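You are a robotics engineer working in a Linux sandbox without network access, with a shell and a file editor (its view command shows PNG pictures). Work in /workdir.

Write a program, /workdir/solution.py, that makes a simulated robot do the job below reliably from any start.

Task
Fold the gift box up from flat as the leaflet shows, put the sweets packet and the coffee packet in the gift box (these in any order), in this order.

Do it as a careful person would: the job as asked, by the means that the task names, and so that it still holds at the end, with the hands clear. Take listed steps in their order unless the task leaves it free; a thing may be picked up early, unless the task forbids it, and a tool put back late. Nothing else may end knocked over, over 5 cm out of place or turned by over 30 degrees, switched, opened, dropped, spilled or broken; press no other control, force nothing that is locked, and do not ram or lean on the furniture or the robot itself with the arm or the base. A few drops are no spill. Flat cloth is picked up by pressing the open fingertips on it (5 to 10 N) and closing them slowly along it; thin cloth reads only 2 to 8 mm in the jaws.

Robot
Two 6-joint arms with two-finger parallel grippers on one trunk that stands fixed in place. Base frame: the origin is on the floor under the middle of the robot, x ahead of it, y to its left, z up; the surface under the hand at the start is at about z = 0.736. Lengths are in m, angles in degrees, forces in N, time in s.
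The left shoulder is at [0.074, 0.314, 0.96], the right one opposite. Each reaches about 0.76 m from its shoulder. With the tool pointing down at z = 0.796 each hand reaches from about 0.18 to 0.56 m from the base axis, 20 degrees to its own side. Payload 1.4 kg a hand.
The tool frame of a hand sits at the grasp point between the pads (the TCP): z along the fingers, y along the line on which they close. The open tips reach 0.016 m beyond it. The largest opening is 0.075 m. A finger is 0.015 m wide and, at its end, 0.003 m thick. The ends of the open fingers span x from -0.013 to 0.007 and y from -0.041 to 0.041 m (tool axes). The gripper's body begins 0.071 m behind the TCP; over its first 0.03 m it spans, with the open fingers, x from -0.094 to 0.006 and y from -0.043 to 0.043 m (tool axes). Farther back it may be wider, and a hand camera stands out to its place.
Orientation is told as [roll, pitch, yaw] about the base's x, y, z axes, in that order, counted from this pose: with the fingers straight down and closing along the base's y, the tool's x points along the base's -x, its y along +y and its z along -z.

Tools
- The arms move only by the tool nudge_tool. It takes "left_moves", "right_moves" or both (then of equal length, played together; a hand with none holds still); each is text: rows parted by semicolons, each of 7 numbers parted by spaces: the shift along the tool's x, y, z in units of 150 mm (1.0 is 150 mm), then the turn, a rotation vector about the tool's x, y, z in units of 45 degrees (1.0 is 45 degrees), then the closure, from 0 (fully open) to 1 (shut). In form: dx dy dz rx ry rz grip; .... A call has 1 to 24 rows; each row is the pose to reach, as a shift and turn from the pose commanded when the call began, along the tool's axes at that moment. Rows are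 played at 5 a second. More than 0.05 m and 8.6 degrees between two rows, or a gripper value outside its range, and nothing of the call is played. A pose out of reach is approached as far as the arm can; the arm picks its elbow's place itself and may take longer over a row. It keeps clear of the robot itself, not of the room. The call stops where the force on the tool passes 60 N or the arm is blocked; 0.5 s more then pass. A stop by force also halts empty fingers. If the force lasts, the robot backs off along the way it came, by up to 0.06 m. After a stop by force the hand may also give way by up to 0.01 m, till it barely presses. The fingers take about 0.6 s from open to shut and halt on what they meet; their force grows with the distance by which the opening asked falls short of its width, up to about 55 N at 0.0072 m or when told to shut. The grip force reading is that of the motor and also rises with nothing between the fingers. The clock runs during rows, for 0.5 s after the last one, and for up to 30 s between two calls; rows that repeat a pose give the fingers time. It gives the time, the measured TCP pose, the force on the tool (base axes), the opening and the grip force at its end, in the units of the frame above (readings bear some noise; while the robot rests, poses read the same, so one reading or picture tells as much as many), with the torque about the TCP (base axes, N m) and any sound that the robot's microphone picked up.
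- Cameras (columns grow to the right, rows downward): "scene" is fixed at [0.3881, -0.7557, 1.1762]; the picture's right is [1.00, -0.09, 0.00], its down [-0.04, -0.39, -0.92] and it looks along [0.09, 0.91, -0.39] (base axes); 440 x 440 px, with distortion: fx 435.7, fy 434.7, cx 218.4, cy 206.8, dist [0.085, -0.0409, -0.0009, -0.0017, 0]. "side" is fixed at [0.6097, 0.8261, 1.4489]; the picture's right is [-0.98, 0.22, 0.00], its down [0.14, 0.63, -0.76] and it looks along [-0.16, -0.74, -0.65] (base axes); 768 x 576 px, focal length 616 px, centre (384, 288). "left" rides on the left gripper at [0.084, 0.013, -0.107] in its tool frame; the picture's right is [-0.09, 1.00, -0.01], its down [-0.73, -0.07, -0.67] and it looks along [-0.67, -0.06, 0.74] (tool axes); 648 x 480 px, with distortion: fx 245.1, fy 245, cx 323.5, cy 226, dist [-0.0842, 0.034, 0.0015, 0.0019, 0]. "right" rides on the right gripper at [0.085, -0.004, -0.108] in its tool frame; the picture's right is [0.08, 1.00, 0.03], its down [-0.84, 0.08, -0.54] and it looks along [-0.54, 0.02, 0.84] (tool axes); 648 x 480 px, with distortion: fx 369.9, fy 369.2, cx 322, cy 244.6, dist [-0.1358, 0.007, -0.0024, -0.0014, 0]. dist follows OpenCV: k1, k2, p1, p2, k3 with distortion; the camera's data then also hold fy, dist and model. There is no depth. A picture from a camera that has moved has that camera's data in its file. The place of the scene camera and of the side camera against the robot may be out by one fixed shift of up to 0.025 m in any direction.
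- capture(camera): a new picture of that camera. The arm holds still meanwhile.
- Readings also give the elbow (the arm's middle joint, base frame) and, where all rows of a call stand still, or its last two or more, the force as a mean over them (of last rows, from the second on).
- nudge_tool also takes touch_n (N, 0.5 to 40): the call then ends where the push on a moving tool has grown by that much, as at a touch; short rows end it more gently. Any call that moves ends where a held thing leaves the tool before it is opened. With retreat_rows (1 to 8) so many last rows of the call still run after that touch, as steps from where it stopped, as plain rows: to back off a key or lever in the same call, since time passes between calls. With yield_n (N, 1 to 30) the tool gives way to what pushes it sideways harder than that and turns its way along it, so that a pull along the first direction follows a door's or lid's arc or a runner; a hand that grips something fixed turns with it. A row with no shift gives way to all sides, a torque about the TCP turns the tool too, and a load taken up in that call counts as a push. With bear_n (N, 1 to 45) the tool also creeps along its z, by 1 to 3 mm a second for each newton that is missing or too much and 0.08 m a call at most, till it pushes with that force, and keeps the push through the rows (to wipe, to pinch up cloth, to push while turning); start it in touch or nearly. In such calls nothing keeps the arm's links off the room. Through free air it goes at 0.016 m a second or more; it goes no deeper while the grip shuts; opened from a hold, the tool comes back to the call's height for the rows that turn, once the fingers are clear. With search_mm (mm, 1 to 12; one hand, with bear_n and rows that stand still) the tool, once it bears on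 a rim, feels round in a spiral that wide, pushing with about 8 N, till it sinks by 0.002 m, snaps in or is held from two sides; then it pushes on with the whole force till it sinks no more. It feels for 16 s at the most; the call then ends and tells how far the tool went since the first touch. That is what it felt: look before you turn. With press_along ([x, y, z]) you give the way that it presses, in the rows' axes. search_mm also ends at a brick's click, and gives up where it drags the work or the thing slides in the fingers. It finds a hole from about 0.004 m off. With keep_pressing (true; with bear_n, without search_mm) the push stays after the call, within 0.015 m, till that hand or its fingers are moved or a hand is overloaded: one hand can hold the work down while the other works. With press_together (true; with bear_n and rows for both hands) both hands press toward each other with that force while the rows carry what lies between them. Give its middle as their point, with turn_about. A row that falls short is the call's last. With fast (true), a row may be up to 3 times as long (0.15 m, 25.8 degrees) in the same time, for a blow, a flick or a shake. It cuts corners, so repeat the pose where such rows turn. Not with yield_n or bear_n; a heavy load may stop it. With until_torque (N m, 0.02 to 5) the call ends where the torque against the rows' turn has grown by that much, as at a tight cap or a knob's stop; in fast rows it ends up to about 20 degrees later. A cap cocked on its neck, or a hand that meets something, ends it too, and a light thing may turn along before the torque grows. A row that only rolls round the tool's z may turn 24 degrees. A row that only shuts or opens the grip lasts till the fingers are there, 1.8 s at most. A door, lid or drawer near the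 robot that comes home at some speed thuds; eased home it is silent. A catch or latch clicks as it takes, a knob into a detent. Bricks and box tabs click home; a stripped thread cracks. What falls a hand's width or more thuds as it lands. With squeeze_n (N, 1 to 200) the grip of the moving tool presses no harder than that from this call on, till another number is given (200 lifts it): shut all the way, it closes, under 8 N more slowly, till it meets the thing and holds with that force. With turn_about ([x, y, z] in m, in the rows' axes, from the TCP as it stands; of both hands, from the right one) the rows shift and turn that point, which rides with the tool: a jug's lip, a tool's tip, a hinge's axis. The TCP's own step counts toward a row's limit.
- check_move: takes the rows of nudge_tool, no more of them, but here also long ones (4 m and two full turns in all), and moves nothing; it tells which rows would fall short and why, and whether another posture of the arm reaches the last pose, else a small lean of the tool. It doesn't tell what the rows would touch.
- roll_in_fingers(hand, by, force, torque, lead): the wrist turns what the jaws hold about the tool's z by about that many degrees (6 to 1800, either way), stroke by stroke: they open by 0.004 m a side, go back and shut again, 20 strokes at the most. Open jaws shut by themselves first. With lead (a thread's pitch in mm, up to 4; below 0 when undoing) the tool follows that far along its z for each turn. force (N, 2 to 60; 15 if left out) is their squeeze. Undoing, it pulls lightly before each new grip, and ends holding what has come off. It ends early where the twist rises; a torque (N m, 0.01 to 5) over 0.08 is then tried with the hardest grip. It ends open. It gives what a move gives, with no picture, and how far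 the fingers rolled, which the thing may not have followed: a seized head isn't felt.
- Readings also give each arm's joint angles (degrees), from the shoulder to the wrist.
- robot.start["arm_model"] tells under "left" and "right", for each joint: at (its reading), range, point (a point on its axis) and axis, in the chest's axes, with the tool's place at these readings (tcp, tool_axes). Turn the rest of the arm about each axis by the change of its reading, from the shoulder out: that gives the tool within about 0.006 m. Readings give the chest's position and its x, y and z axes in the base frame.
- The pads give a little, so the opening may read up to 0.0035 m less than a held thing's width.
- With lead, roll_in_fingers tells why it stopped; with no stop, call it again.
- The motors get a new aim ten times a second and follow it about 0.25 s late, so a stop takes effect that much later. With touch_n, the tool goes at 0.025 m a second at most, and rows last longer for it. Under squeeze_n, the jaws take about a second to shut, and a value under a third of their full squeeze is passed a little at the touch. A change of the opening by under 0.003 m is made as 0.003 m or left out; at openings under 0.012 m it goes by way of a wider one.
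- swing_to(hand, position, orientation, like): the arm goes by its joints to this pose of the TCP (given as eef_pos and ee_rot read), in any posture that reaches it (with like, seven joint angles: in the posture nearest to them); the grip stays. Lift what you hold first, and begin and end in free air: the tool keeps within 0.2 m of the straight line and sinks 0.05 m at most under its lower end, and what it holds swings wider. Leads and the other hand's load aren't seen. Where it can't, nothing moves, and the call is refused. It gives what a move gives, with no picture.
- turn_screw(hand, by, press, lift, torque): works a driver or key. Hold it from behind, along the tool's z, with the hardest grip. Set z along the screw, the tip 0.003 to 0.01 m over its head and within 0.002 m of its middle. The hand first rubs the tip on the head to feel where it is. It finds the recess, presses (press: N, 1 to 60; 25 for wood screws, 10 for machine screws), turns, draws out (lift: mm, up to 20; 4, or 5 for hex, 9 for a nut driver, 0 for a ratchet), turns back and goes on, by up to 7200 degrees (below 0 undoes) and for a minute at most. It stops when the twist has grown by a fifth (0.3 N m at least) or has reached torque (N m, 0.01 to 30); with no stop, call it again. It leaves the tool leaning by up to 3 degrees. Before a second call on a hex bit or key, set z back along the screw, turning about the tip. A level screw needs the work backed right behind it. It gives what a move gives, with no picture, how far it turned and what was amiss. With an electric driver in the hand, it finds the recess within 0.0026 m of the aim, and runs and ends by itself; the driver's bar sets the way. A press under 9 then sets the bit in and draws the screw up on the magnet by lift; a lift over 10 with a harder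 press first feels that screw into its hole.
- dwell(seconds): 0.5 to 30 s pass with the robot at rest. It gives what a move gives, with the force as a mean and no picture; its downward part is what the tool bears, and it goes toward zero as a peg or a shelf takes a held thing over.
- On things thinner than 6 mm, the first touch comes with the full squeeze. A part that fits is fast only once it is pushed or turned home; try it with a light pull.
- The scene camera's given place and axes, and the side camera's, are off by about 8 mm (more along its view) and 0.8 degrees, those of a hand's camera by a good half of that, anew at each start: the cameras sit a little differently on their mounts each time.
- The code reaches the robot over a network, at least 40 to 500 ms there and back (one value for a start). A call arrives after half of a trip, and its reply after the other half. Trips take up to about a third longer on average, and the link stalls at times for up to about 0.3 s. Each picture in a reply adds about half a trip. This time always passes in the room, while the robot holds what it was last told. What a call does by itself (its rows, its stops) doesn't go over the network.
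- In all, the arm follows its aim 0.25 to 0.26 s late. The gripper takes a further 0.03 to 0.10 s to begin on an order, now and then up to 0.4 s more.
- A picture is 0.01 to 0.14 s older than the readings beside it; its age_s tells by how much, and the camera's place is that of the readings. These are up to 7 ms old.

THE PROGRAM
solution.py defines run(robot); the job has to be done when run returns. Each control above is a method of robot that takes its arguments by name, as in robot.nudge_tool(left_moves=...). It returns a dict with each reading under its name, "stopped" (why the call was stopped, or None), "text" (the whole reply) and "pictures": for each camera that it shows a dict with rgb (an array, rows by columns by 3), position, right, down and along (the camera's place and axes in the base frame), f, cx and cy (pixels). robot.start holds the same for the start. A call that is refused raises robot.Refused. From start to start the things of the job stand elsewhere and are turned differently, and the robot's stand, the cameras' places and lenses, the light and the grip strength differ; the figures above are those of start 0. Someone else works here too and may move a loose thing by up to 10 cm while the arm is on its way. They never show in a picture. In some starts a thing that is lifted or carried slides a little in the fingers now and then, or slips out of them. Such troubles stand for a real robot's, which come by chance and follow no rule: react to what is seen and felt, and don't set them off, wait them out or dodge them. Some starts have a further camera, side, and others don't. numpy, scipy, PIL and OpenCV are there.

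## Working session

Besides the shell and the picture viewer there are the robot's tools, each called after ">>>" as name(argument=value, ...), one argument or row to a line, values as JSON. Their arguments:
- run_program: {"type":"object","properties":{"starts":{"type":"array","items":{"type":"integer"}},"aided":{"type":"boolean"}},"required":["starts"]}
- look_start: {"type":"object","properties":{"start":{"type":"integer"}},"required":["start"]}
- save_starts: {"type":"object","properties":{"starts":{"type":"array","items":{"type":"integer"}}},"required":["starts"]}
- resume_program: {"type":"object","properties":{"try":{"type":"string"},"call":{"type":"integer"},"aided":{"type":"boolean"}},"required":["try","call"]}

Start 0 reads:
time: 0.0
left_eef_pos: [0.2274, 0.5061, 0.9806]
left_ee_rot: [0.7, 1.0, 0.8]
left_force: [-0.8, 0.8, 0.3]
left_wrist_torque: [0.0, 0.0, 0.03]
left_width: 0.075
left_grasp_force: 0.1
left_joint angles: [-43.7, 5.3, 0.0, 99.0, 75.9, 91.2, -42.8]
left_elbow: [0.0921, 0.331, 1.223]
right_eef_pos: [0.3179, -0.0932, 0.9475]
right_ee_rot: [1.2, 0.1, 0.9]
right_force: [-0.3, -0.9, -0.1]
right_wrist_torque: [0.02, 0.03, 0.0]
right_width: 0.075
right_grasp_force: 0.2
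right_joint angles: [34.0, 20.4, 0.0, 87.8, 71.2, 88.9, 33.1]
right_elbow: [0.153, -0.2369, 1.2069]
chest position: [-0.0001, -0.0001, 0.9601]
chest axes: [[1.0, 0.0, 0.0], [0.0, 1.0, 0.0], [0.0, 0.0, 1.0]]
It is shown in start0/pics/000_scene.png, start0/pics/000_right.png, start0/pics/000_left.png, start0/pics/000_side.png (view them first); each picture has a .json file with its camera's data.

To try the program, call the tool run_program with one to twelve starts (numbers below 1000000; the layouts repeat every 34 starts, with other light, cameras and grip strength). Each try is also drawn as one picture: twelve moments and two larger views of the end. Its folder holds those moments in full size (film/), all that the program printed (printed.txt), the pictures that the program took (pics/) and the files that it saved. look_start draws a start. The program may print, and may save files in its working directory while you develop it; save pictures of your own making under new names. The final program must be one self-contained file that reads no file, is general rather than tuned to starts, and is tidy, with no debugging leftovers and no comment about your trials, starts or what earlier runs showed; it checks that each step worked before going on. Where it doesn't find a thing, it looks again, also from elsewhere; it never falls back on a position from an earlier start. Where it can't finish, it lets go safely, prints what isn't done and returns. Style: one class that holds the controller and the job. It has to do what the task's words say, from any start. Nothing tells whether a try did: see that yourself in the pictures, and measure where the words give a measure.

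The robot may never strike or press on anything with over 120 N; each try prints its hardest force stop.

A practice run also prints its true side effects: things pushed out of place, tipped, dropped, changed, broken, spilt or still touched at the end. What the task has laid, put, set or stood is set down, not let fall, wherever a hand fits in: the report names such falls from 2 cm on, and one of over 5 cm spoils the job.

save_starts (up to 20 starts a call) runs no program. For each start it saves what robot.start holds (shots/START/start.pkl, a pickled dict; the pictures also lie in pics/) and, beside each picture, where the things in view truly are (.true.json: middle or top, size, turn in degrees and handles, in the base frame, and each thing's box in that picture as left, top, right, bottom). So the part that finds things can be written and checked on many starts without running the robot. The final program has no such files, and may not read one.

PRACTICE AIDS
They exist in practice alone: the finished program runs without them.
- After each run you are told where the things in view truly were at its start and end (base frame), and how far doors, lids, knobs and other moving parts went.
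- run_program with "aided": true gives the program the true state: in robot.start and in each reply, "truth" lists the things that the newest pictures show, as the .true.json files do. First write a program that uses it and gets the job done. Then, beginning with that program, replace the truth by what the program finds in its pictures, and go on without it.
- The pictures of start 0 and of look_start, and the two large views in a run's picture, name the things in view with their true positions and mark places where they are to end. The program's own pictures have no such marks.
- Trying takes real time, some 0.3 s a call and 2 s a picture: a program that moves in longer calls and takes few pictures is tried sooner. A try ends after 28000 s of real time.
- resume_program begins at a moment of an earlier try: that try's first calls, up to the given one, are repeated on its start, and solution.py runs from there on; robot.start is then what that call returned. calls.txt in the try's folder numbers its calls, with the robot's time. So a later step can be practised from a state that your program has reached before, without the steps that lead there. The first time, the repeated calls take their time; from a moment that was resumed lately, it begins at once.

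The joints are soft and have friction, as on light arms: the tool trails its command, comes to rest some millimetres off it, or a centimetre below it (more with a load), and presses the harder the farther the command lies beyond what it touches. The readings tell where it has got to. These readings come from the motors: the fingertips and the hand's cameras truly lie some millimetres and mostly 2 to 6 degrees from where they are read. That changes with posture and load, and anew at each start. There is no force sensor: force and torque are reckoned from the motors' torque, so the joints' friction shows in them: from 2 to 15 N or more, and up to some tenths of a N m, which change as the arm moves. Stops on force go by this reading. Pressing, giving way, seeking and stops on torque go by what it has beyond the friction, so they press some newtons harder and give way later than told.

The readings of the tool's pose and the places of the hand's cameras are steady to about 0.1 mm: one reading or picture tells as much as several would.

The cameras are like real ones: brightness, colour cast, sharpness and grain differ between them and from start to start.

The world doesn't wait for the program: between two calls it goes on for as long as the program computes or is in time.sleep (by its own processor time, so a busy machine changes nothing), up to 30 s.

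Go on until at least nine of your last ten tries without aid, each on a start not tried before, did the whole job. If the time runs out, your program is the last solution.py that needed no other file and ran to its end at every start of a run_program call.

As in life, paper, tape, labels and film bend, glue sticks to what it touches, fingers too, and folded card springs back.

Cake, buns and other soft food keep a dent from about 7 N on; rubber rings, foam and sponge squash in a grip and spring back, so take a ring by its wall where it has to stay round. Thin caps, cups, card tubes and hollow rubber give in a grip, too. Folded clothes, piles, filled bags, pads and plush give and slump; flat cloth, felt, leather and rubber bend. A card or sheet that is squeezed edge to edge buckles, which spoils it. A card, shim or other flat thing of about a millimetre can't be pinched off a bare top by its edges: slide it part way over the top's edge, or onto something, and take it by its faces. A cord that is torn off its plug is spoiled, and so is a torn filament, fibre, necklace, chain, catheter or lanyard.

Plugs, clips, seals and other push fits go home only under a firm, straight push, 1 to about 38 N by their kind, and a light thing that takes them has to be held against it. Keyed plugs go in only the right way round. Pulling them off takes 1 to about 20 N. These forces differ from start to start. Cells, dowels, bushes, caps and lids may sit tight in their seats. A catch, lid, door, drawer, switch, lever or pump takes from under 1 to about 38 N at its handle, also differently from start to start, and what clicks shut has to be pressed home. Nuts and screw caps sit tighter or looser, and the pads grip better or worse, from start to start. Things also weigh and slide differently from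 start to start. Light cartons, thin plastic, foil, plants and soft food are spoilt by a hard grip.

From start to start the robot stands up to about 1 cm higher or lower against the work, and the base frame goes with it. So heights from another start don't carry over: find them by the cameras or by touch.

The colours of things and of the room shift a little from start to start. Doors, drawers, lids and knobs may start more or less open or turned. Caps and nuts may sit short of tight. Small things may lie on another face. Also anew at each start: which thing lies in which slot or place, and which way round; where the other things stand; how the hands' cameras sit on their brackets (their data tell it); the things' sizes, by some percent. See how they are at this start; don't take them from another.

```bash
cd /workdir; ls -laR . | head -50; cat start0/pics/*.json; nproc; free -g; python3 --version; python3 -c "import cv2, scipy, numpy; print(cv2.__version__, scipy.__version__, numpy.__version__)"
```

```text
.:
total 16
drwxr-xr-x  4 agent agent 4096 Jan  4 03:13 .
drwxr-xr-x 22 root  root  4096 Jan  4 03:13 ..
drwxr-xr-x  2 agent agent 4096 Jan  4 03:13 pics
drwxr-xr-x  3 agent agent 4096 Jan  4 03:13 start0

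./pics:
total 8
drwxr-xr-x 2 agent agent 4096 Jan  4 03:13 .
drwxr-xr-x 4 agent agent 4096 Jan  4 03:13 ..

./start0:
total 12
drwxr-xr-x 3 agent agent 4096 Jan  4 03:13 .
drwxr-xr-x 4 agent agent 4096 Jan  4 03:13 ..
drwxr-xr-x 2 agent agent 4096 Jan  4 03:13 pics

./start0/pics:
total 1804
drwxr-xr-x 2 agent agent   4096 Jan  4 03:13 .
drwxr-xr-x 3 agent agent   4096 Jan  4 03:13 ..
-rw-r--r-- 1 agent agent    276 Jan  1  1970 000_left.json
-rw-r--r-- 1 agent agent 394614 Jan  1  1970 000_left.png
-rw-r--r-- 1 agent agent    278 Jan  1  1970 000_right.json
-rw-r--r-- 1 agent agent 414062 Jan  1  1970 000_right.png
-rw-r--r-- 1 agent agent    278 Jan  1  1970 000_scene.json
-rw-r--r-- 1 agent agent 340760 Jan  1  1970 000_scene.png
-rw-r--r-- 1 agent agent    198 Jan  1  1970 000_side.json
-rw-r--r-- 1 agent agent 662539 Jan  1  1970 000_side.png
{"position": [0.1465, 0.5171, 1.0887], "right": [0.0798, 0.9966, 0.0198], "down": [0.7455, -0.0728, 0.6626], "along": [0.6617, -0.0381, -0.7488], "f": 245.1, "cx": 323.5, "cy": 226.0, "fy": 245.0, "dist": [-0.0842, 0.034, 0.0015, 0.0019, 0], "model": "radial", "age_s": 0.123}{"position": [0.2336, -0.1005, 1.0561], "right": [-0.0949, 0.9955, -0.0073], "down": [0.8343, 0.0836, 0.5448], "along": [0.543, 0.0456, -0.8385], "f": 369.9, "cx": 322.0, "cy": 244.6, "fy": 369.2, "dist": [-0.1358, 0.007, -0.0024, -0.0014, 0], "model": "radial", "age_s": 0.124}{"position": [0.3881, -0.7557, 1.1762], "right": [0.9956, -0.0942, 0.0], "down": [-0.0372, -0.3928, -0.9189], "along": [0.0866, 0.9148, -0.3945], "f": 435.7, "cx": 218.4, "cy": 206.8, "fy": 434.7, "dist": [0.085, -0.0409, -0.0009, -0.0017, 0], "model": "radial", "age_s": 0.133}{"position": [0.6097, 0.8261, 1.4489], "right": [-0.9764, 0.2158, 0.0], "down": [0.1401, 0.6341, -0.7604], "along":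 [-0.1641, -0.7425, -0.6494], "f": 616.5, "cx": 384.0, "cy": 288.0, "age_s": 0.132}2
               total        used        free      shared  buff/cache   available
Mem:               3           0           3           0           0           3
Swap:              0           0           0
Python 3.13.15
4.12.0 1.16.1 2.3.5
```

View /workdir/start0/pics/000_scene.png

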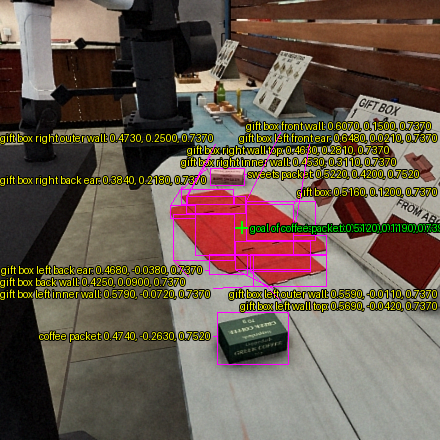

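View /workdir/start0/pics/000_right.png

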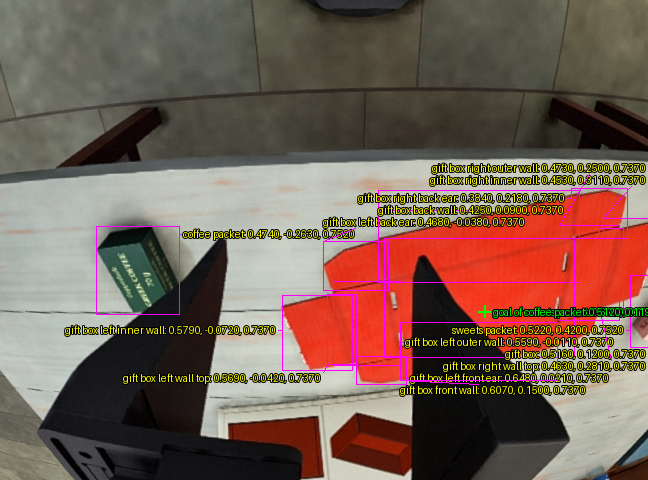

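View /workdir/start0/pics/000_left.png

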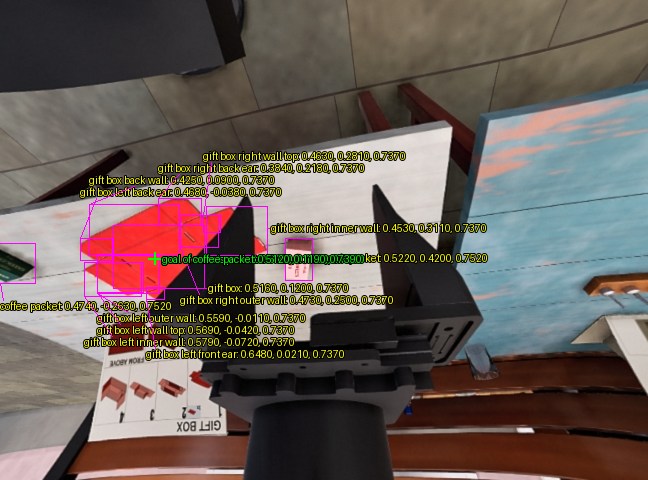

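View /workdir/start0/pics/000_side.png

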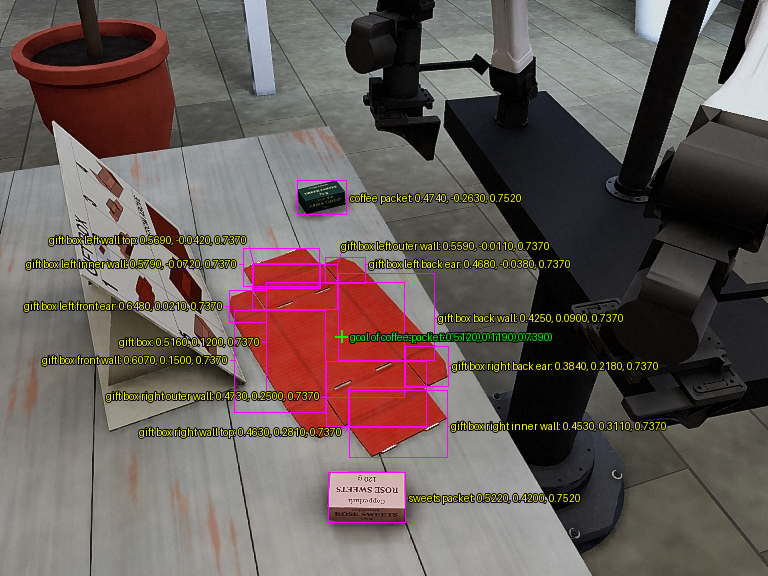

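>>> save_starts(
  starts=[0,1,2,3,4,5,6,7,8,9,10,11,12,13,14,15,16,17,18,19],
)

```text
shots/0: start.pkl, pics/000_scene.true.json, pics/000_right.true.json, pics/000_left.true.json, pics/000_side.true.json
shots/1: start.pkl, pics/000_scene.true.json, pics/000_right.true.json, pics/000_left.true.json, pics/000_side.true.json
shots/2: start.pkl, pics/000_scene.true.json, pics/000_right.true.json, pics/000_left.true.json, pics/000_side.true.json
shots/3: start.pkl, pics/000_scene.true.json, pics/000_right.true.json, pics/000_left.true.json, pics/000_side.true.json
shots/4: start.pkl, pics/000_scene.true.json, pics/000_right.true.json, pics/000_left.true.json, pics/000_side.true.json
shots/5: start.pkl, pics/000_scene.true.json, pics/000_right.true.json, pics/000_left.true.json, pics/000_side.true.json
shots/6: start.pkl, pics/000_scene.true.json, pics/000_right.true.json, pics/000_left.true.json, pics/000_side.true.json
shots/7: start.pkl, pics/000_scene.true.json, pics/000_right.true.json, pics/000_left.true.json, pics/000_side.true.json
shots/8: start.pkl, pics/000_scene.true.json, pics/000_right.true.json, pics/000_left.true.json, pics/000_side.true.json
shots/9: start.pkl, pics/000_scene.true.json, pics/000_right.true.json, pics/000_left.true.json, pics/000_side.true.json
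shots/10: start.pkl, pics/000_scene.true.json, pics/000_right.true.json, pics/000_left.true.json, pics/000_side.true.json
shots/11: start.pkl, pics/000_scene.true.json, pics/000_right.true.json, pics/000_left.true.json, pics/000_side.true.json
shots/12: start.pkl, pics/000_scene.true.json, pics/000_right.true.json, pics/000_left.true.json, pics/000_side.true.json
shots/13: start.pkl, pics/000_scene.true.json, pics/000_right.true.json, pics/000_left.true.json, pics/000_side.true.json
shots/14: start.pkl, pics/000_scene.true.json, pics/000_right.true.json, pics/000_left.true.json, pics/000_side.true.json
shots/15: start.pkl, pics/000_scene.true.json, pics/000_right.true.json, pics/000_left.true.json, pics/000_side.true.json
shots/16: start.pkl, pics/000_scene.true.json, pics/000_right.true.json, pics/000_left.true.json, pics/000_side.true.json
shots/17: start.pkl, pics/000_scene.true.json, pics/000_right.true.json, pics/000_left.true.json, pics/000_side.true.json
shots/18: start.pkl, pics/000_scene.true.json, pics/000_right.true.json, pics/000_left.true.json, pics/000_side.true.json
shots/19: start.pkl, pics/000_scene.true.json, pics/000_right.true.json, pics/000_left.true.json, pics/000_side.true.json
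```

>>> save_starts(
  starts=[20,21,22,23,24,25,26,27,28,29,30,31,32,33],
)

```text
shots/20: start.pkl, pics/000_scene.true.json, pics/000_right.true.json, pics/000_left.true.json, pics/000_side.true.json
shots/21: start.pkl, pics/000_scene.true.json, pics/000_right.true.json, pics/000_left.true.json, pics/000_side.true.json
shots/22: start.pkl, pics/000_scene.true.json, pics/000_right.true.json, pics/000_left.true.json, pics/000_side.true.json
shots/23: start.pkl, pics/000_scene.true.json, pics/000_right.true.json, pics/000_left.true.json, pics/000_side.true.json
shots/24: start.pkl, pics/000_scene.true.json, pics/000_right.true.json, pics/000_left.true.json, pics/000_side.true.json
shots/25: start.pkl, pics/000_scene.true.json, pics/000_right.true.json, pics/000_left.true.json, pics/000_side.true.json
shots/26: start.pkl, pics/000_scene.true.json, pics/000_right.true.json, pics/000_left.true.json, pics/000_side.true.json
shots/27: start.pkl, pics/000_scene.true.json, pics/000_right.true.json, pics/000_left.true.json, pics/000_side.true.json
shots/28: start.pkl, pics/000_scene.true.json, pics/000_right.true.json, pics/000_left.true.json, pics/000_side.true.json
shots/29: start.pkl, pics/000_scene.true.json, pics/000_right.true.json, pics/000_left.true.json, pics/000_side.true.json
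shots/30: start.pkl, pics/000_scene.true.json, pics/000_right.true.json, pics/000_left.true.json, pics/000_side.true.json
shots/31: start.pkl, pics/000_scene.true.json, pics/000_right.true.json, pics/000_left.true.json, pics/000_side.true.json
shots/32: start.pkl, pics/000_scene.true.json, pics/000_right.true.json, pics/000_left.true.json, pics/000_side.true.json
shots/33: start.pkl, pics/000_scene.true.json, pics/000_right.true.json, pics/000_left.true.json, pics/000_side.true.json
```

```bash
cd /workdir; ls shots/0 shots/0/pics; cat shots/0/pics/000_side.true.json; python3 -c "
import pickle
d=pickle.load(open('shots/0/start.pkl','rb'))
for k,v in d.items():
    if k=='pictures':
        for c,p in v.items(): print(c,{kk:(vv if kk!='rgb' else vv.shape) for kk,vv in p.items()})
    else: print(k,':',v)
"
```

```text
shots/0:
pics
start.pkl

shots/0/pics:
000_left.json
000_left.png
000_left.true.json
000_right.json
000_right.png
000_right.true.json
000_scene.json
000_scene.png
000_scene.true.json
000_side.json
000_side.png
000_side.true.json
{"time_s": 0.0, "things": [{"name": "gift box", "centre": [0.516, 0.12, 0.737], "size": [0.216, 0.133, 0.003], "yaw": 108.0, "tilt": 0, "foot_top_z": [0.736, 0.739], "box": [266, 282, 404, 397]}, {"name": "sweets packet", "centre": [0.522, 0.42, 0.752], "size": [0.091, 0.048, 0.032], "yaw": -14.0, "tilt": 0, "foot_top_z": [0.736, 0.768], "box": [328, 472, 405, 522]}, {"name": "gift box inside", "top": [0.512, 0.119, 0.739], "size": [0.172, 0.106], "yaw": 108.0}, {"name": "coffee packet", "centre": [0.474, -0.263, 0.752], "size": [0.086, 0.048, 0.032], "yaw": -168.0, "tilt": 0, "foot_top_z": [0.736, 0.768], "box": [297, 180, 346, 214]}, {"name": "gift box left back ear", "centre": [0.468, -0.038, 0.737], "handles": [[0.48, -0.06, 0.737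]], "moves": "turns", "axis": [-0.95, -0.31, 0.0], "pivot": [0.457, -0.01, 0.737], "now": 0.0, "shut_open": [90.0, 0.0], "box": [325, 257, 365, 283]}, {"name": "gift box back wall", "centre": [0.425, 0.09, 0.737], "moves": "turns", "axis": [-0.31, 0.95, 0.0], "pivot": [0.453, 0.099, 0.737], "now": 0.0, "shut_open": [90.0, 0.0], "box": [338, 273, 434, 360]}, {"name": "gift box left outer wall", "centre": [0.559, -0.011, 0.737], "moves": "turns", "axis": [-0.95, -0.31, 0.0], "pivot": [0.55, 0.017, 0.737], "now": 0.0, "shut_open": [90.0, 0.0], "box": [252, 264, 337, 309]}, {"name": "gift box left wall top", "centre": [0.569, -0.042, 0.737], "moves": "turns", "axis": [-0.95, -0.31, 0.0], "pivot": [0.568, -0.038, 0.737], "now": 0.0, "shut_open": [90.0, 0.0], "box": [253, 263, 320, 288]}, {"name": "gift box left inner wall", "centre": [0.579, -0.072, 0.737], "handles": [[0.585, -0.092, 0.737]], "moves": "turns", "axis": [-0.95, -0.31, 0.0], "pivot": [0.57, -0.045, 0.737], "now": 0.0, "shut_open": [90.0, 0.0], "box": [243, 248, 319, 286]}, {"name": "gift box right inner wall", "centre": [0.453, 0.311, 0.737], "handles": [[0.447, 0.331, 0.737]], "moves": "turns", "axis": [0.95, 0.31, 0.0], "pivot": [0.462, 0.284, 0.737], "now": 0.0, "shut_open": [90.0, 0.0], "box": [349, 390, 447, 457]}, {"name": "gift box right back ear", "centre": [0.384, 0.218, 0.737], "handles": [[0.381, 0.243, 0.737]], "moves": "turns", "axis": [0.95, 0.31, 0.0], "pivot": [0.392, 0.189, 0.737], "now": 0.0, "shut_open": [90.0, 0.0], "box": [405, 346, 448, 386]}, {"name": "gift box right wall top", "centre": [0.463, 0.281, 0.737], "moves": "turns", "axis": [0.95, 0.31, 0.0], "pivot": [0.464, 0.278, 0.737], "now": 0.0, "shut_open": [90.0, 0.0], "box": [348, 387, 426, 427]}, {"name": "gift box left front ear",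 "centre": [0.648, 0.021, 0.737], "handles": [[0.651, -0.004, 0.737]], "moves": "turns", "axis": [-0.95, -0.31, 0.0], "pivot": [0.64, 0.05, 0.737], "now": 0.0, "shut_open": [90.0, 0.0], "box": [229, 290, 266, 322]}, {"name": "gift box right outer wall", "centre": [0.473, 0.25, 0.737], "moves": "turns", "axis": [0.95, 0.31, 0.0], "pivot": [0.482, 0.223, 0.737], "now": 0.0, "shut_open": [90.0, 0.0], "box": [326, 361, 426, 426]}, {"name": "gift box front wall", "centre": [0.607, 0.15, 0.737], "moves": "turns", "axis": [0.31, -0.95, 0.0], "pivot": [0.579, 0.14, 0.737], "now": 0.0, "shut_open": [90.0, 0.0], "box": [234, 310, 325, 412]}]}stopped : None
text : time: 0.0
left_eef_pos: [0.2274, 0.5061, 0.9806]
left_ee_rot: [0.7, 1.0, 0.8]
left_force: [-0.8, 0.8, 0.3]
left_wrist_torque: [0.0, 0.0, 0.03]
left_width: 0.075
left_grasp_force: 0.1
left_joint angles: [-43.7, 5.3, 0.0, 99.0, 75.9, 91.2, -42.8]
left_elbow: [0.0921, 0.331, 1.223]
right_eef_pos: [0.3179, -0.0932, 0.9475]
right_ee_rot: [1.2, 0.1, 0.9]
right_force: [-0.3, -0.9, -0.1]
right_wrist_torque: [0.02, 0.03, 0.0]
right_width: 0.075
right_grasp_force: 0.2
right_joint angles: [34.0, 20.4, 0.0, 87.8, 71.2, 88.9, 33.1]
right_elbow: [0.153, -0.2369, 1.2069]
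chest position: [-0.0001, -0.0001, 0.9601]
chest axes: [[1.0, 0.0, 0.0], [0.0, 1.0, 0.0], [0.0, 0.0, 1.0]]
time : 0.0
left_eef_pos : [0.2274, 0.5061, 0.9806]
left_ee_rot : [0.7, 1.0, 0.8]
left_force : [-0.8, 0.8, 0.3]
left_wrist_torque : [0.0, 0.0, 0.03]
left_width : 0.075
left_grasp_force : 0.1
left_joint angles : [-43.7, 5.3, 0.0, 99.0, 75.9, 91.2, -42.8]
left_elbow : [0.0921, 0.331, 1.223]
right_eef_pos : [0.3179, -0.0932, 0.9475]
right_ee_rot : [1.2, 0.1, 0.9]
right_force : [-0.3, -0.9, -0.1]
right_wrist_torque : [0.02, 0.03, 0.0]
right_width : 0.075
right_grasp_force : 0.2
right_joint angles : [34.0, 20.4, 0.0, 87.8, 71.2, 88.9, 33.1]
right_elbow : [0.153, -0.2369, 1.2069]
chest position : [-0.0001, -0.0001, 0.9601]
chest axes : [[1.0, 0.0, 0.0], [0.0, 1.0, 0.0], [0.0, 0.0, 1.0]]
scene {'position': array([ 0.3881, -0.7557,  1.1762]), 'right': array([ 0.9956, -0.0942,  0.    ]), 'down': array([-0.0372, -0.3928, -0.9189]), 'along': array([ 0.0866,  0.9148, -0.3945]), 'f': 435.7, 'cx': 218.4, 'cy': 206.8, 'fy': 434.7, 'dist': array([ 0.085 , -0.0409, -0.0009, -0.0017,  0.    ]), 'model': 'radial', 'age_s': 0.133, 'rgb': (440, 440, 3)}
right {'position': array([ 0.2336, -0.1005,  1.0561]), 'right': array([-0.0949,  0.9955, -0.0073]), 'down': array([0.8343, 0.0836, 0.5448]), 'along': array([ 0.543 ,  0.0456, -0.8385]), 'f': 369.9, 'cx': 322.0, 'cy': 244.6, 'fy': 369.2, 'dist': array([-0.1358,  0.007 , -0.0024, -0.0014,  0.    ]), 'model': 'radial', 'age_s': 0.124, 'rgb': (480, 648, 3)}
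left {'position': array([0.1465, 0.5171, 1.0887]), 'right': array([0.0798, 0.9966, 0.0198]), 'down': array([ 0.7455, -0.0728,  0.6626]), 'along': array([ 0.6617, -0.0381, -0.7488]), 'f': 245.1, 'cx': 323.5, 'cy': 226.0, 'fy': 245.0, 'dist': array([-0.0842,  0.034 ,  0.0015,  0.0019,  0.    ]), 'model': 'radial', 'age_s': 0.123, 'rgb': (480, 648, 3)}
side {'position': array([0.6097, 0.8261, 1.4489]), 'right': array([-0.9764,  0.2158,  0.    ]), 'down': array([ 0.1401,  0.6341, -0.7604]), 'along': array([-0.1641, -0.7425, -0.6494]), 'f': 616.5, 'cx': 384.0, 'cy': 288.0, 'age_s': 0.132, 'rgb': (576, 768, 3)}
arm_model : {'left': {'at': [-43.67, 5.34, 0.0, 99.04, 75.9, 91.23, -42.84], 'range': [[-148.0, 173.0], [-88.0, 118.0], [0.0, 0.0], [2.0, 175.0], [-88.0, 88.0], [2.0, 178.0], [-118.0, 118.0]], 'point': [[0.06, 0.3, -0.0409], [0.0745, 0.3138, 0.0], [0.0745, 0.3138, 0.0], [0.0923, 0.3308, 0.2629], [0.2747, 0.5049, 0.2601], [0.303, 0.532, 0.1859], [0.2738, 0.5051, 0.1508]], 'axis': [[0.0, 0.0, -1.0], [-0.6905, 0.7234, 0.0], [0.0, 0.0, 0.0], [-0.6905, 0.7234, 0.0], [-0.6905, 0.7234, 0.0], [0.7234, 0.6905, -0.0049], [0.0184, -0.0122, 0.9998]], 'slides': [False, False, False, False, False, False, False], 'tcp': [0.2274, 0.5061, 0.0207], 'tool_axes': [[-0.9997, -0.0145, 0.0183], [-0.0143, 0.9998, 0.0124], [-0.0184, 0.0122, -0.9998]]}, 'right': {'at': [34.0, 20.42, 0.0, 87.78, 71.17, 88.92, 33.13], 'range': [[-148.0, 173.0], [-88.0, 118.0], [0.0, 0.0], [2.0, 175.0], [-88.0, 88.0], [2.0, 178.0], [-118.0, 118.0]], 'point': [[0.06, -0.3, -0.0409], [0.0766, -0.2888, 0.0], [0.0766, -0.2888, 0.0], [0.1529, -0.2373, 0.2474], [0.3614, -0.0967, 0.2279], [0.3948, -0.0741, 0.1543], [0.3621, -0.0954, 0.1186]], 'axis': [[0.0, 0.0, 1.0], [-0.5592, 0.829, 0.0], [0.0, 0.0, 0.0], [-0.5592, 0.829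, 0.0], [-0.5592, 0.829, 0.0], [-0.829, -0.5592, -0.011], [-0.0014, 0.0217, -0.9998]], 'slides': [False, False, False, False, False, False, False], 'tcp': [0.3179, -0.0933, -0.0123], 'tool_axes': [[-0.9999, -0.0153, 0.0011], [-0.0153, 0.9996, 0.0218], [-0.0014, 0.0217, -0.9998]]}}
```

```bash
cd /workdir; mkdir -p tmp; cat > tmp/summ.py <<'E'
import pickle,json,glob,numpy as np
for s in range(34):
    d=pickle.load(open(f'shots/{s}/start.pkl','rb'))
    T={}
    for f in glob.glob(f'shots/{s}/pics/*.true.json'):
        for t in json.load(open(f))['things']: T[t['name']]=t
    b=T['gift box']; sw=T.get('sweets packet'); co=T.get('coffee packet')
    fw=T.get('gift box front wall')
    print(s,list(d['pictures']),'box',b['centre'],b['size'],b['yaw'],'| sw',sw and (sw['centre'],sw['size'],sw['yaw']),'| co',co and (co['centre'],co['size'],co['yaw']), [k for k in T if not k.startswith('gift box') and 'packet' not in k])
E
python3 tmp/summ.py
cat > tmp/mont.py <<'E'
import cv2,numpy as np,sys,os
cam=sys.argv[1]; ss=[int(x) for x in sys.argv[2].split(',')]; n=int(sys.argv[3]); sc=float(sys.argv[4])
ims=[]
for s in ss:
    f=f'shots/{s}/pics/000_{cam}.png'
    if not os.path.exists(f): continue
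    im=cv2.resize(cv2.imread(f),None,fx=sc,fy=sc,interpolation=cv2.INTER_AREA)
    cv2.putText(im,str(s),(5,20),0,0.7,(0,255,255),2); ims.append(im)
while len(ims)%n: ims.append(ims[0]*0)
cv2.imwrite('tmp/m.png',np.vstack([np.hstack(ims[i:i+n]) for i in range(0,len(ims),n)]))
E
python3 tmp/mont.py scene 0,1,2,3,4,5,6,7,8,9,10,11 4 1
```

```text
0 ['scene', 'right', 'left', 'side'] box [0.516, 0.12, 0.737] [0.216, 0.133, 0.003] 108.0 | sw ([0.522, 0.42, 0.752], [0.091, 0.048, 0.032], -14.0) | co ([0.474, -0.263, 0.752], [0.086, 0.048, 0.032], -168.0) []
1 ['scene', 'right', 'left', 'side'] box [0.428, 0.153, 0.742] [0.216, 0.133, 0.003] -74.0 | sw ([0.223, 0.39, 0.757], [0.089, 0.047, 0.032], -158.0) | co ([0.407, -0.134, 0.759], [0.091, 0.051, 0.037], -11.0) []
2 ['scene', 'right', 'left', 'side'] box [0.471, -0.083, 0.737] [0.216, 0.133, 0.003] -72.0 | sw ([0.425, 0.223, 0.752], [0.101, 0.053, 0.032], 111.0) | co ([0.516, -0.419, 0.752], [0.084, 0.048, 0.033], -49.0) []
3 ['scene', 'right', 'left', 'side'] box [0.464, 0.124, 0.74] [0.216, 0.133, 0.003] -50.0 | sw ([0.427, 0.441, 0.753], [0.092, 0.049, 0.029], 149.0) | co ([0.51, -0.266, 0.756], [0.086, 0.049, 0.036], 34.0) []
4 ['scene', 'right', 'left', 'side'] box [0.407, -0.094, 0.732] [0.216, 0.133, 0.003] -87.0 | sw ([0.253, 0.223, 0.745], [0.097, 0.051, 0.029], -95.0) | co ([0.424, -0.394, 0.749], [0.087, 0.049, 0.036], 28.0) []
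5 ['scene', 'right', 'left', 'side'] box [0.516, -0.186, 0.737] [0.216, 0.133, 0.003] 104.0 | sw ([0.505, 0.144, 0.75], [0.094, 0.049, 0.029], -60.0) | co ([0.339, -0.445, 0.754], [0.085, 0.048, 0.036], -178.0) []
6 ['scene', 'right', 'left', 'side'] box [0.445, 0.06, 0.733] [0.216, 0.133, 0.003] -61.0 | sw ([0.553, 0.42, 0.747], [0.097, 0.051, 0.031], 114.0) | co ([0.625, -0.343, 0.748], [0.079, 0.044, 0.032], -43.0) []
7 ['scene', 'right', 'left', 'side'] box [0.497, -0.104, 0.735] [0.216, 0.133, 0.003] -66.0 | sw ([0.42, 0.241, 0.749], [0.088, 0.047, 0.03], -172.0) | co ([0.451, -0.468, 0.752], [0.089, 0.05, 0.037], -84.0) []
8 ['scene', 'right', 'left', 'side'] box [0.424, -0.102, 0.74] [0.216, 0.133, 0.003] -98.0 | sw ([0.518, 0.249, 0.753], [0.096, 0.051, 0.03], 151.0) | co ([0.533, -0.456, 0.754], [0.089, 0.05, 0.032], 104.0) []
9 ['scene', 'right', 'left', 'side'] box [0.44, -0.061, 0.736] [0.216, 0.133, 0.003] 133.0 | sw ([0.23, 0.28, 0.75], [0.094, 0.05, 0.031], -165.0) | co ([0.448, -0.308, 0.751], [0.09, 0.051, 0.033], 111.0) []
10 ['scene', 'right', 'left', 'side'] box [0.431, -0.025, 0.747] [0.216, 0.133, 0.003] -32.0 | sw ([0.373, 0.372, 0.761], [0.098, 0.051, 0.031], 62.0) | co ([0.383, -0.257, 0.762], [0.091, 0.051, 0.032], 35.0) []
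11 ['scene', 'right', 'left', 'side'] box [0.369, -0.134, 0.736] [0.216, 0.133, 0.003] 64.0 | sw ([0.308, 0.24, 0.75], [0.102, 0.053, 0.031], -121.0) | co ([0.34, -0.505, 0.752], [0.083, 0.047, 0.036], 122.0) []
12 ['scene', 'right', 'left', 'side'] box [0.429, -0.135, 0.736] [0.216, 0.133, 0.003] -115.0 | sw ([0.39, 0.258, 0.748], [0.096, 0.05, 0.028], -81.0) | co ([0.4, -0.447, 0.753], [0.082, 0.047, 0.036], -7.0) []
13 ['scene', 'right', 'left', 'side'] box [0.413, 0.05, 0.75] [0.216, 0.133, 0.003] -40.0 | sw ([0.377, 0.351, 0.765], [0.092, 0.048, 0.032], -178.0) | co ([0.428, -0.286, 0.767], [0.08, 0.045, 0.036], 20.0) []
14 ['scene', 'right', 'left', 'side'] box [0.437, 0.045, 0.75] [0.216, 0.133, 0.003] -106.0 | sw ([0.256, 0.36, 0.763], [0.09, 0.047, 0.029], -143.0) | co ([0.495, -0.343, 0.766], [0.09, 0.051, 0.034], -29.0) []
15 ['scene', 'right', 'left', 'side'] box [0.338, -0.063, 0.747] [0.216, 0.133, 0.003] 111.0 | sw ([0.514, 0.316, 0.76], [0.096, 0.05, 0.03], -108.0) | co ([0.379, -0.345, 0.761], [0.082, 0.046, 0.032], -175.0) []
16 ['scene', 'right', 'left', 'side'] box [0.425, -0.129, 0.738] [0.216, 0.133, 0.003] -72.0 | sw ([0.455, 0.266, 0.752], [0.102, 0.054, 0.031], -27.0) | co ([0.431, -0.465, 0.754], [0.089, 0.05, 0.035], 40.0) []
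17 ['scene', 'right', 'left', 'side'] box [0.496, 0.061, 0.732] [0.216, 0.133, 0.003] 125.0 | sw ([0.575, 0.279, 0.746], [0.096, 0.05, 0.032], -89.0) | co ([0.529, -0.42, 0.747], [0.083, 0.047, 0.032], 41.0) []
18 ['scene', 'right', 'left', 'side'] box [0.383, -0.232, 0.746] [0.216, 0.133, 0.003] -107.0 | sw ([0.373, 0.129, 0.759], [0.09, 0.048, 0.03], 161.0) | co ([0.458, -0.465, 0.761], [0.079, 0.045, 0.034], -147.0) []
19 ['scene', 'right', 'left', 'side'] box [0.496, -0.136, 0.738] [0.216, 0.133, 0.003] 57.0 | sw ([0.616, 0.179, 0.751], [0.1, 0.053, 0.03], -137.0) | co ([0.678, -0.342, 0.753], [0.081, 0.046, 0.032], 69.0) []
20 ['scene', 'right', 'left', 'side'] box [0.456, -0.147, 0.736] [0.216, 0.133, 0.003] -112.0 | sw ([0.537, 0.13, 0.749], [0.088, 0.046, 0.029], -17.0) | co ([0.274, -0.425, 0.752], [0.08, 0.045, 0.034], -147.0) ['leaflet']
21 ['scene', 'right', 'left', 'side'] box [0.479, 0.035, 0.739] [0.216, 0.133, 0.003] 140.0 | sw ([0.489, 0.367, 0.752], [0.094, 0.049, 0.029], 110.0) | co ([0.596, -0.278, 0.755], [0.092, 0.052, 0.034], -77.0) []
22 ['scene', 'right', 'left', 'side'] box [0.367, -0.139, 0.747] [0.216, 0.133, 0.003] -86.0 | sw ([0.348, 0.305, 0.76], [0.088, 0.046, 0.029], -14.0) | co ([0.245, -0.373, 0.762], [0.086, 0.049, 0.033], -18.0) []
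23 ['scene', 'right', 'left', 'side'] box [0.428, 0.076, 0.749] [0.216, 0.133, 0.003] 47.0 | sw ([0.345, 0.299, 0.764], [0.091, 0.048, 0.032], 145.0) | co ([0.441, -0.369, 0.764], [0.087, 0.049, 0.032], -11.0) []
24 ['scene', 'right', 'left', 'side'] box [0.415, -0.119, 0.746] [0.216, 0.133, 0.003] -1.0 | sw ([0.52, 0.222, 0.76], [0.099, 0.052, 0.032], 110.0) | co ([0.377, -0.386, 0.762], [0.088, 0.049, 0.035], -15.0) []
25 ['scene', 'right', 'left', 'side'] box [0.41, -0.206, 0.748] [0.216, 0.133, 0.003] -103.0 | sw ([0.509, 0.112, 0.762], [0.095, 0.05, 0.03], -115.0) | co ([0.292, -0.464, 0.763], [0.091, 0.051, 0.032], -51.0) []
26 ['scene', 'right', 'left', 'side'] box [0.365, -0.008, 0.737] [0.216, 0.133, 0.003] -106.0 | sw ([0.428, 0.265, 0.749], [0.093, 0.049, 0.028], 166.0) | co ([0.432, -0.356, 0.751], [0.09, 0.051, 0.031], -33.0) ['leaflet']
27 ['scene', 'right', 'left', 'side'] box [0.452, -0.063, 0.733] [0.216, 0.133, 0.003] -60.0 | sw ([0.336, 0.217, 0.747], [0.101, 0.053, 0.031], -155.0) | co ([0.491, -0.456, 0.749], [0.091, 0.052, 0.035], 62.0) []
28 ['scene', 'right', 'left', 'side'] box [0.306, 0.099, 0.74] [0.216, 0.133, 0.003] -82.0 | sw ([0.424, 0.45, 0.753], [0.1, 0.053, 0.029], 28.0) | co ([0.63, -0.187, 0.755], [0.085, 0.048, 0.032], 85.0) []
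29 ['scene', 'right', 'left', 'side'] box [0.439, -0.029, 0.739] [0.216, 0.133, 0.003] -73.0 | sw ([0.351, 0.266, 0.753], [0.096, 0.051, 0.032], 11.0) | co ([0.348, -0.41, 0.755], [0.082, 0.046, 0.036], -43.0) ['leaflet']
30 ['scene', 'right', 'left', 'side'] box [0.488, -0.143, 0.735] [0.216, 0.133, 0.003] -144.0 | sw ([0.359, 0.059, 0.749], [0.094, 0.05, 0.032], -170.0) | co ([0.347, -0.496, 0.751], [0.086, 0.049, 0.037], 176.0) []
31 ['scene', 'right', 'left', 'side'] box [0.435, -0.21, 0.751] [0.216, 0.133, 0.003] -27.0 | sw ([0.596, 0.13, 0.765], [0.094, 0.05, 0.031], 97.0) | co ([0.409, -0.51, 0.768], [0.089, 0.05, 0.037], -1.0) []
32 ['scene', 'right', 'left', 'side'] box [0.446, -0.021, 0.737] [0.216, 0.133, 0.003] -130.0 | sw ([0.374, 0.245, 0.751], [0.1, 0.053, 0.031], -59.0) | co ([0.405, -0.425, 0.752], [0.083, 0.047, 0.033], -47.0) []
33 ['scene', 'right', 'left', 'side'] box [0.329, 0.083, 0.743] [0.216, 0.133, 0.003] 98.0 | sw ([0.345, 0.382, 0.757], [0.102, 0.054, 0.03], -107.0) | co ([0.55, -0.303, 0.758], [0.091, 0.051, 0.032], 66.0) []
```

View /workdir/tmp/m.png

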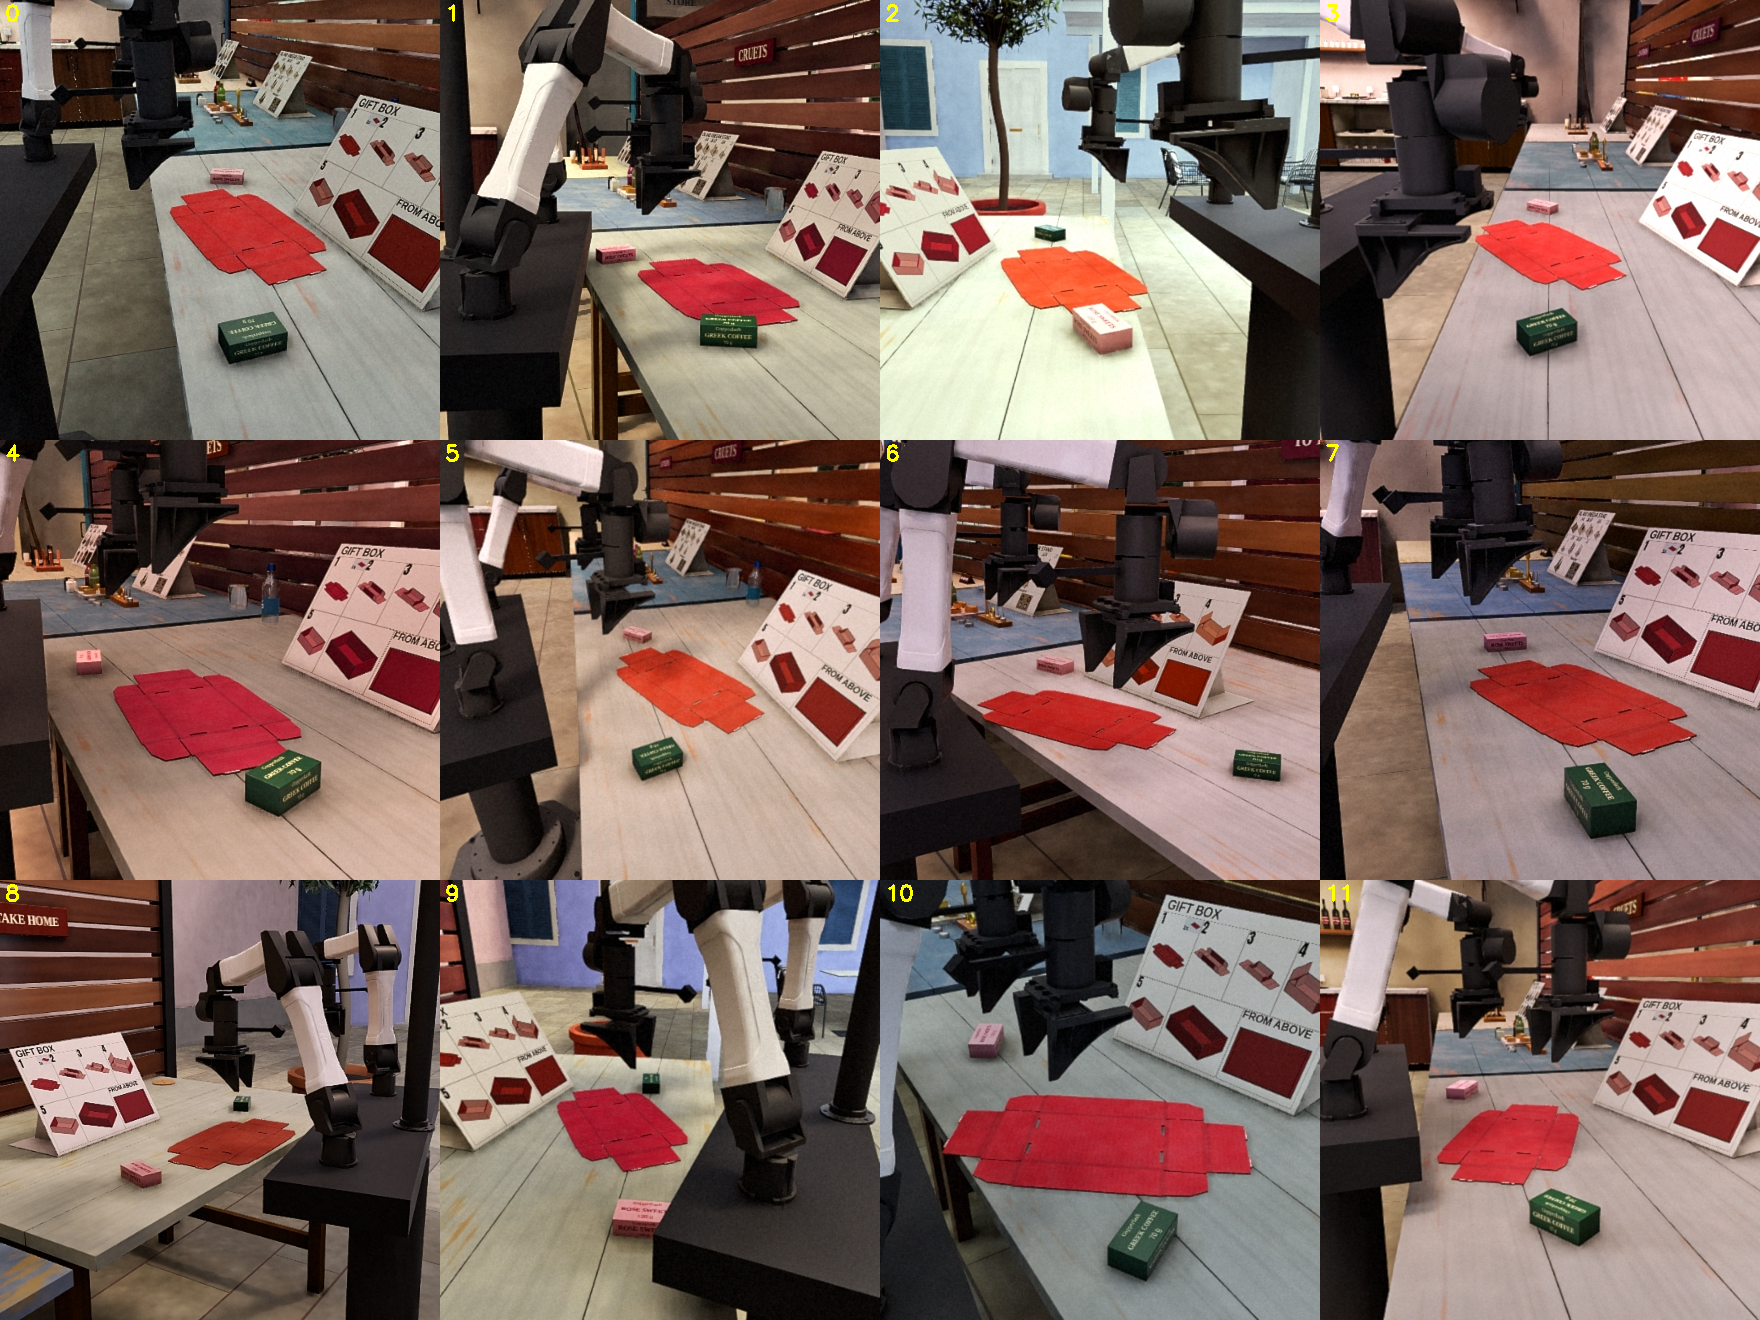

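```bash
cd /workdir; python3 tmp/mont.py side 1,2,3,4,5,6,8,10,11,20,24,31 4 0.62; cp tmp/m.png tmp/m1.png; python3 tmp/mont.py right 1,2,3,4,5,6,8,10,11,20,24,31 4 0.75; grep -o '{"name": "leaflet"[^}]*}' shots/2[069]/pics/*.true.json
```

```text
shots/20/pics/000_left.true.json:{"name": "leaflet", "centre": [0.734, -0.224, 0.867], "size": [0.42, 0.193, 0.265], "yaw": -89.0, "tilt": 0, "foot_top_z": [0.735, 1.0], "box": [-25, 304, 161, 503]}
shots/20/pics/000_right.true.json:{"name": "leaflet", "centre": [0.734, -0.224, 0.867], "size": [0.42, 0.193, 0.265], "yaw": -89.0, "tilt": 0, "foot_top_z": [0.735, 1.0], "box": [198, 301, 476, 501]}
shots/20/pics/000_scene.true.json:{"name": "leaflet", "centre": [0.734, -0.224, 0.867], "size": [0.42, 0.193, 0.265], "yaw": -89.0, "tilt": 0, "foot_top_z": [0.735, 1.0], "box": [264, 81, 444, 290]}
shots/20/pics/000_side.true.json:{"name": "leaflet", "centre": [0.734, -0.224, 0.867], "size": [0.42, 0.193, 0.265], "yaw": -89.0, "tilt": 0, "foot_top_z": [0.735, 1.0], "box": [85, 31, 294, 286]}
shots/26/pics/000_left.true.json:{"name": "leaflet", "centre": [0.686, 0.009, 0.868], "size": [0.42, 0.193, 0.265], "yaw": -67.0, "tilt": 0, "foot_top_z": [0.735, 1.0], "box": [142, 232, 372, 488]}
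shots/26/pics/000_right.true.json:{"name": "leaflet", "centre": [0.686, 0.009, 0.868], "size": [0.42, 0.193, 0.265], "yaw": -67.0, "tilt": 0, "foot_top_z": [0.735, 1.0], "box": [425, 238, 660, 433]}
shots/26/pics/000_scene.true.json:{"name": "leaflet", "centre": [0.686, 0.009, 0.868], "size": [0.42, 0.193, 0.265], "yaw": -67.0, "tilt": 0, "foot_top_z": [0.735, 1.0], "box": [261, 139, 446, 310]}
shots/26/pics/000_side.true.json:{"name": "leaflet", "centre": [0.686, 0.009, 0.868], "size": [0.42, 0.193, 0.265], "yaw": -67.0, "tilt": 0, "foot_top_z": [0.735, 1.0], "box": [0, 281, 428, 576]}
shots/29/pics/000_left.true.json:{"name": "leaflet", "centre": [0.679, -0.265, 0.87], "size": [0.42, 0.193, 0.265], "yaw": -109.0, "tilt": 0, "foot_top_z": [0.737, 1.003], "box": [-141, 299, 128, 548]}
shots/29/pics/000_right.true.json:{"name": "leaflet", "centre": [0.679, -0.265, 0.87], "size": [0.42, 0.193, 0.265], "yaw": -109.0, "tilt": 0, "foot_top_z": [0.737, 1.003], "box": [48, 217, 383, 472]}
shots/29/pics/000_scene.true.json:{"name": "leaflet", "centre": [0.679, -0.265, 0.87], "size": [0.42, 0.193, 0.265], "yaw": -109.0, "tilt": 0, "foot_top_z": [0.737, 1.003], "box": [3, 114, 165, 254]}
shots/29/pics/000_side.true.json:{"name": "leaflet", "centre": [0.679, -0.265, 0.87], "size": [0.42, 0.193, 0.265], "yaw": -109.0, "tilt": 0, "foot_top_z": [0.737, 1.003], "box": [54, 50, 281, 359]}
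```

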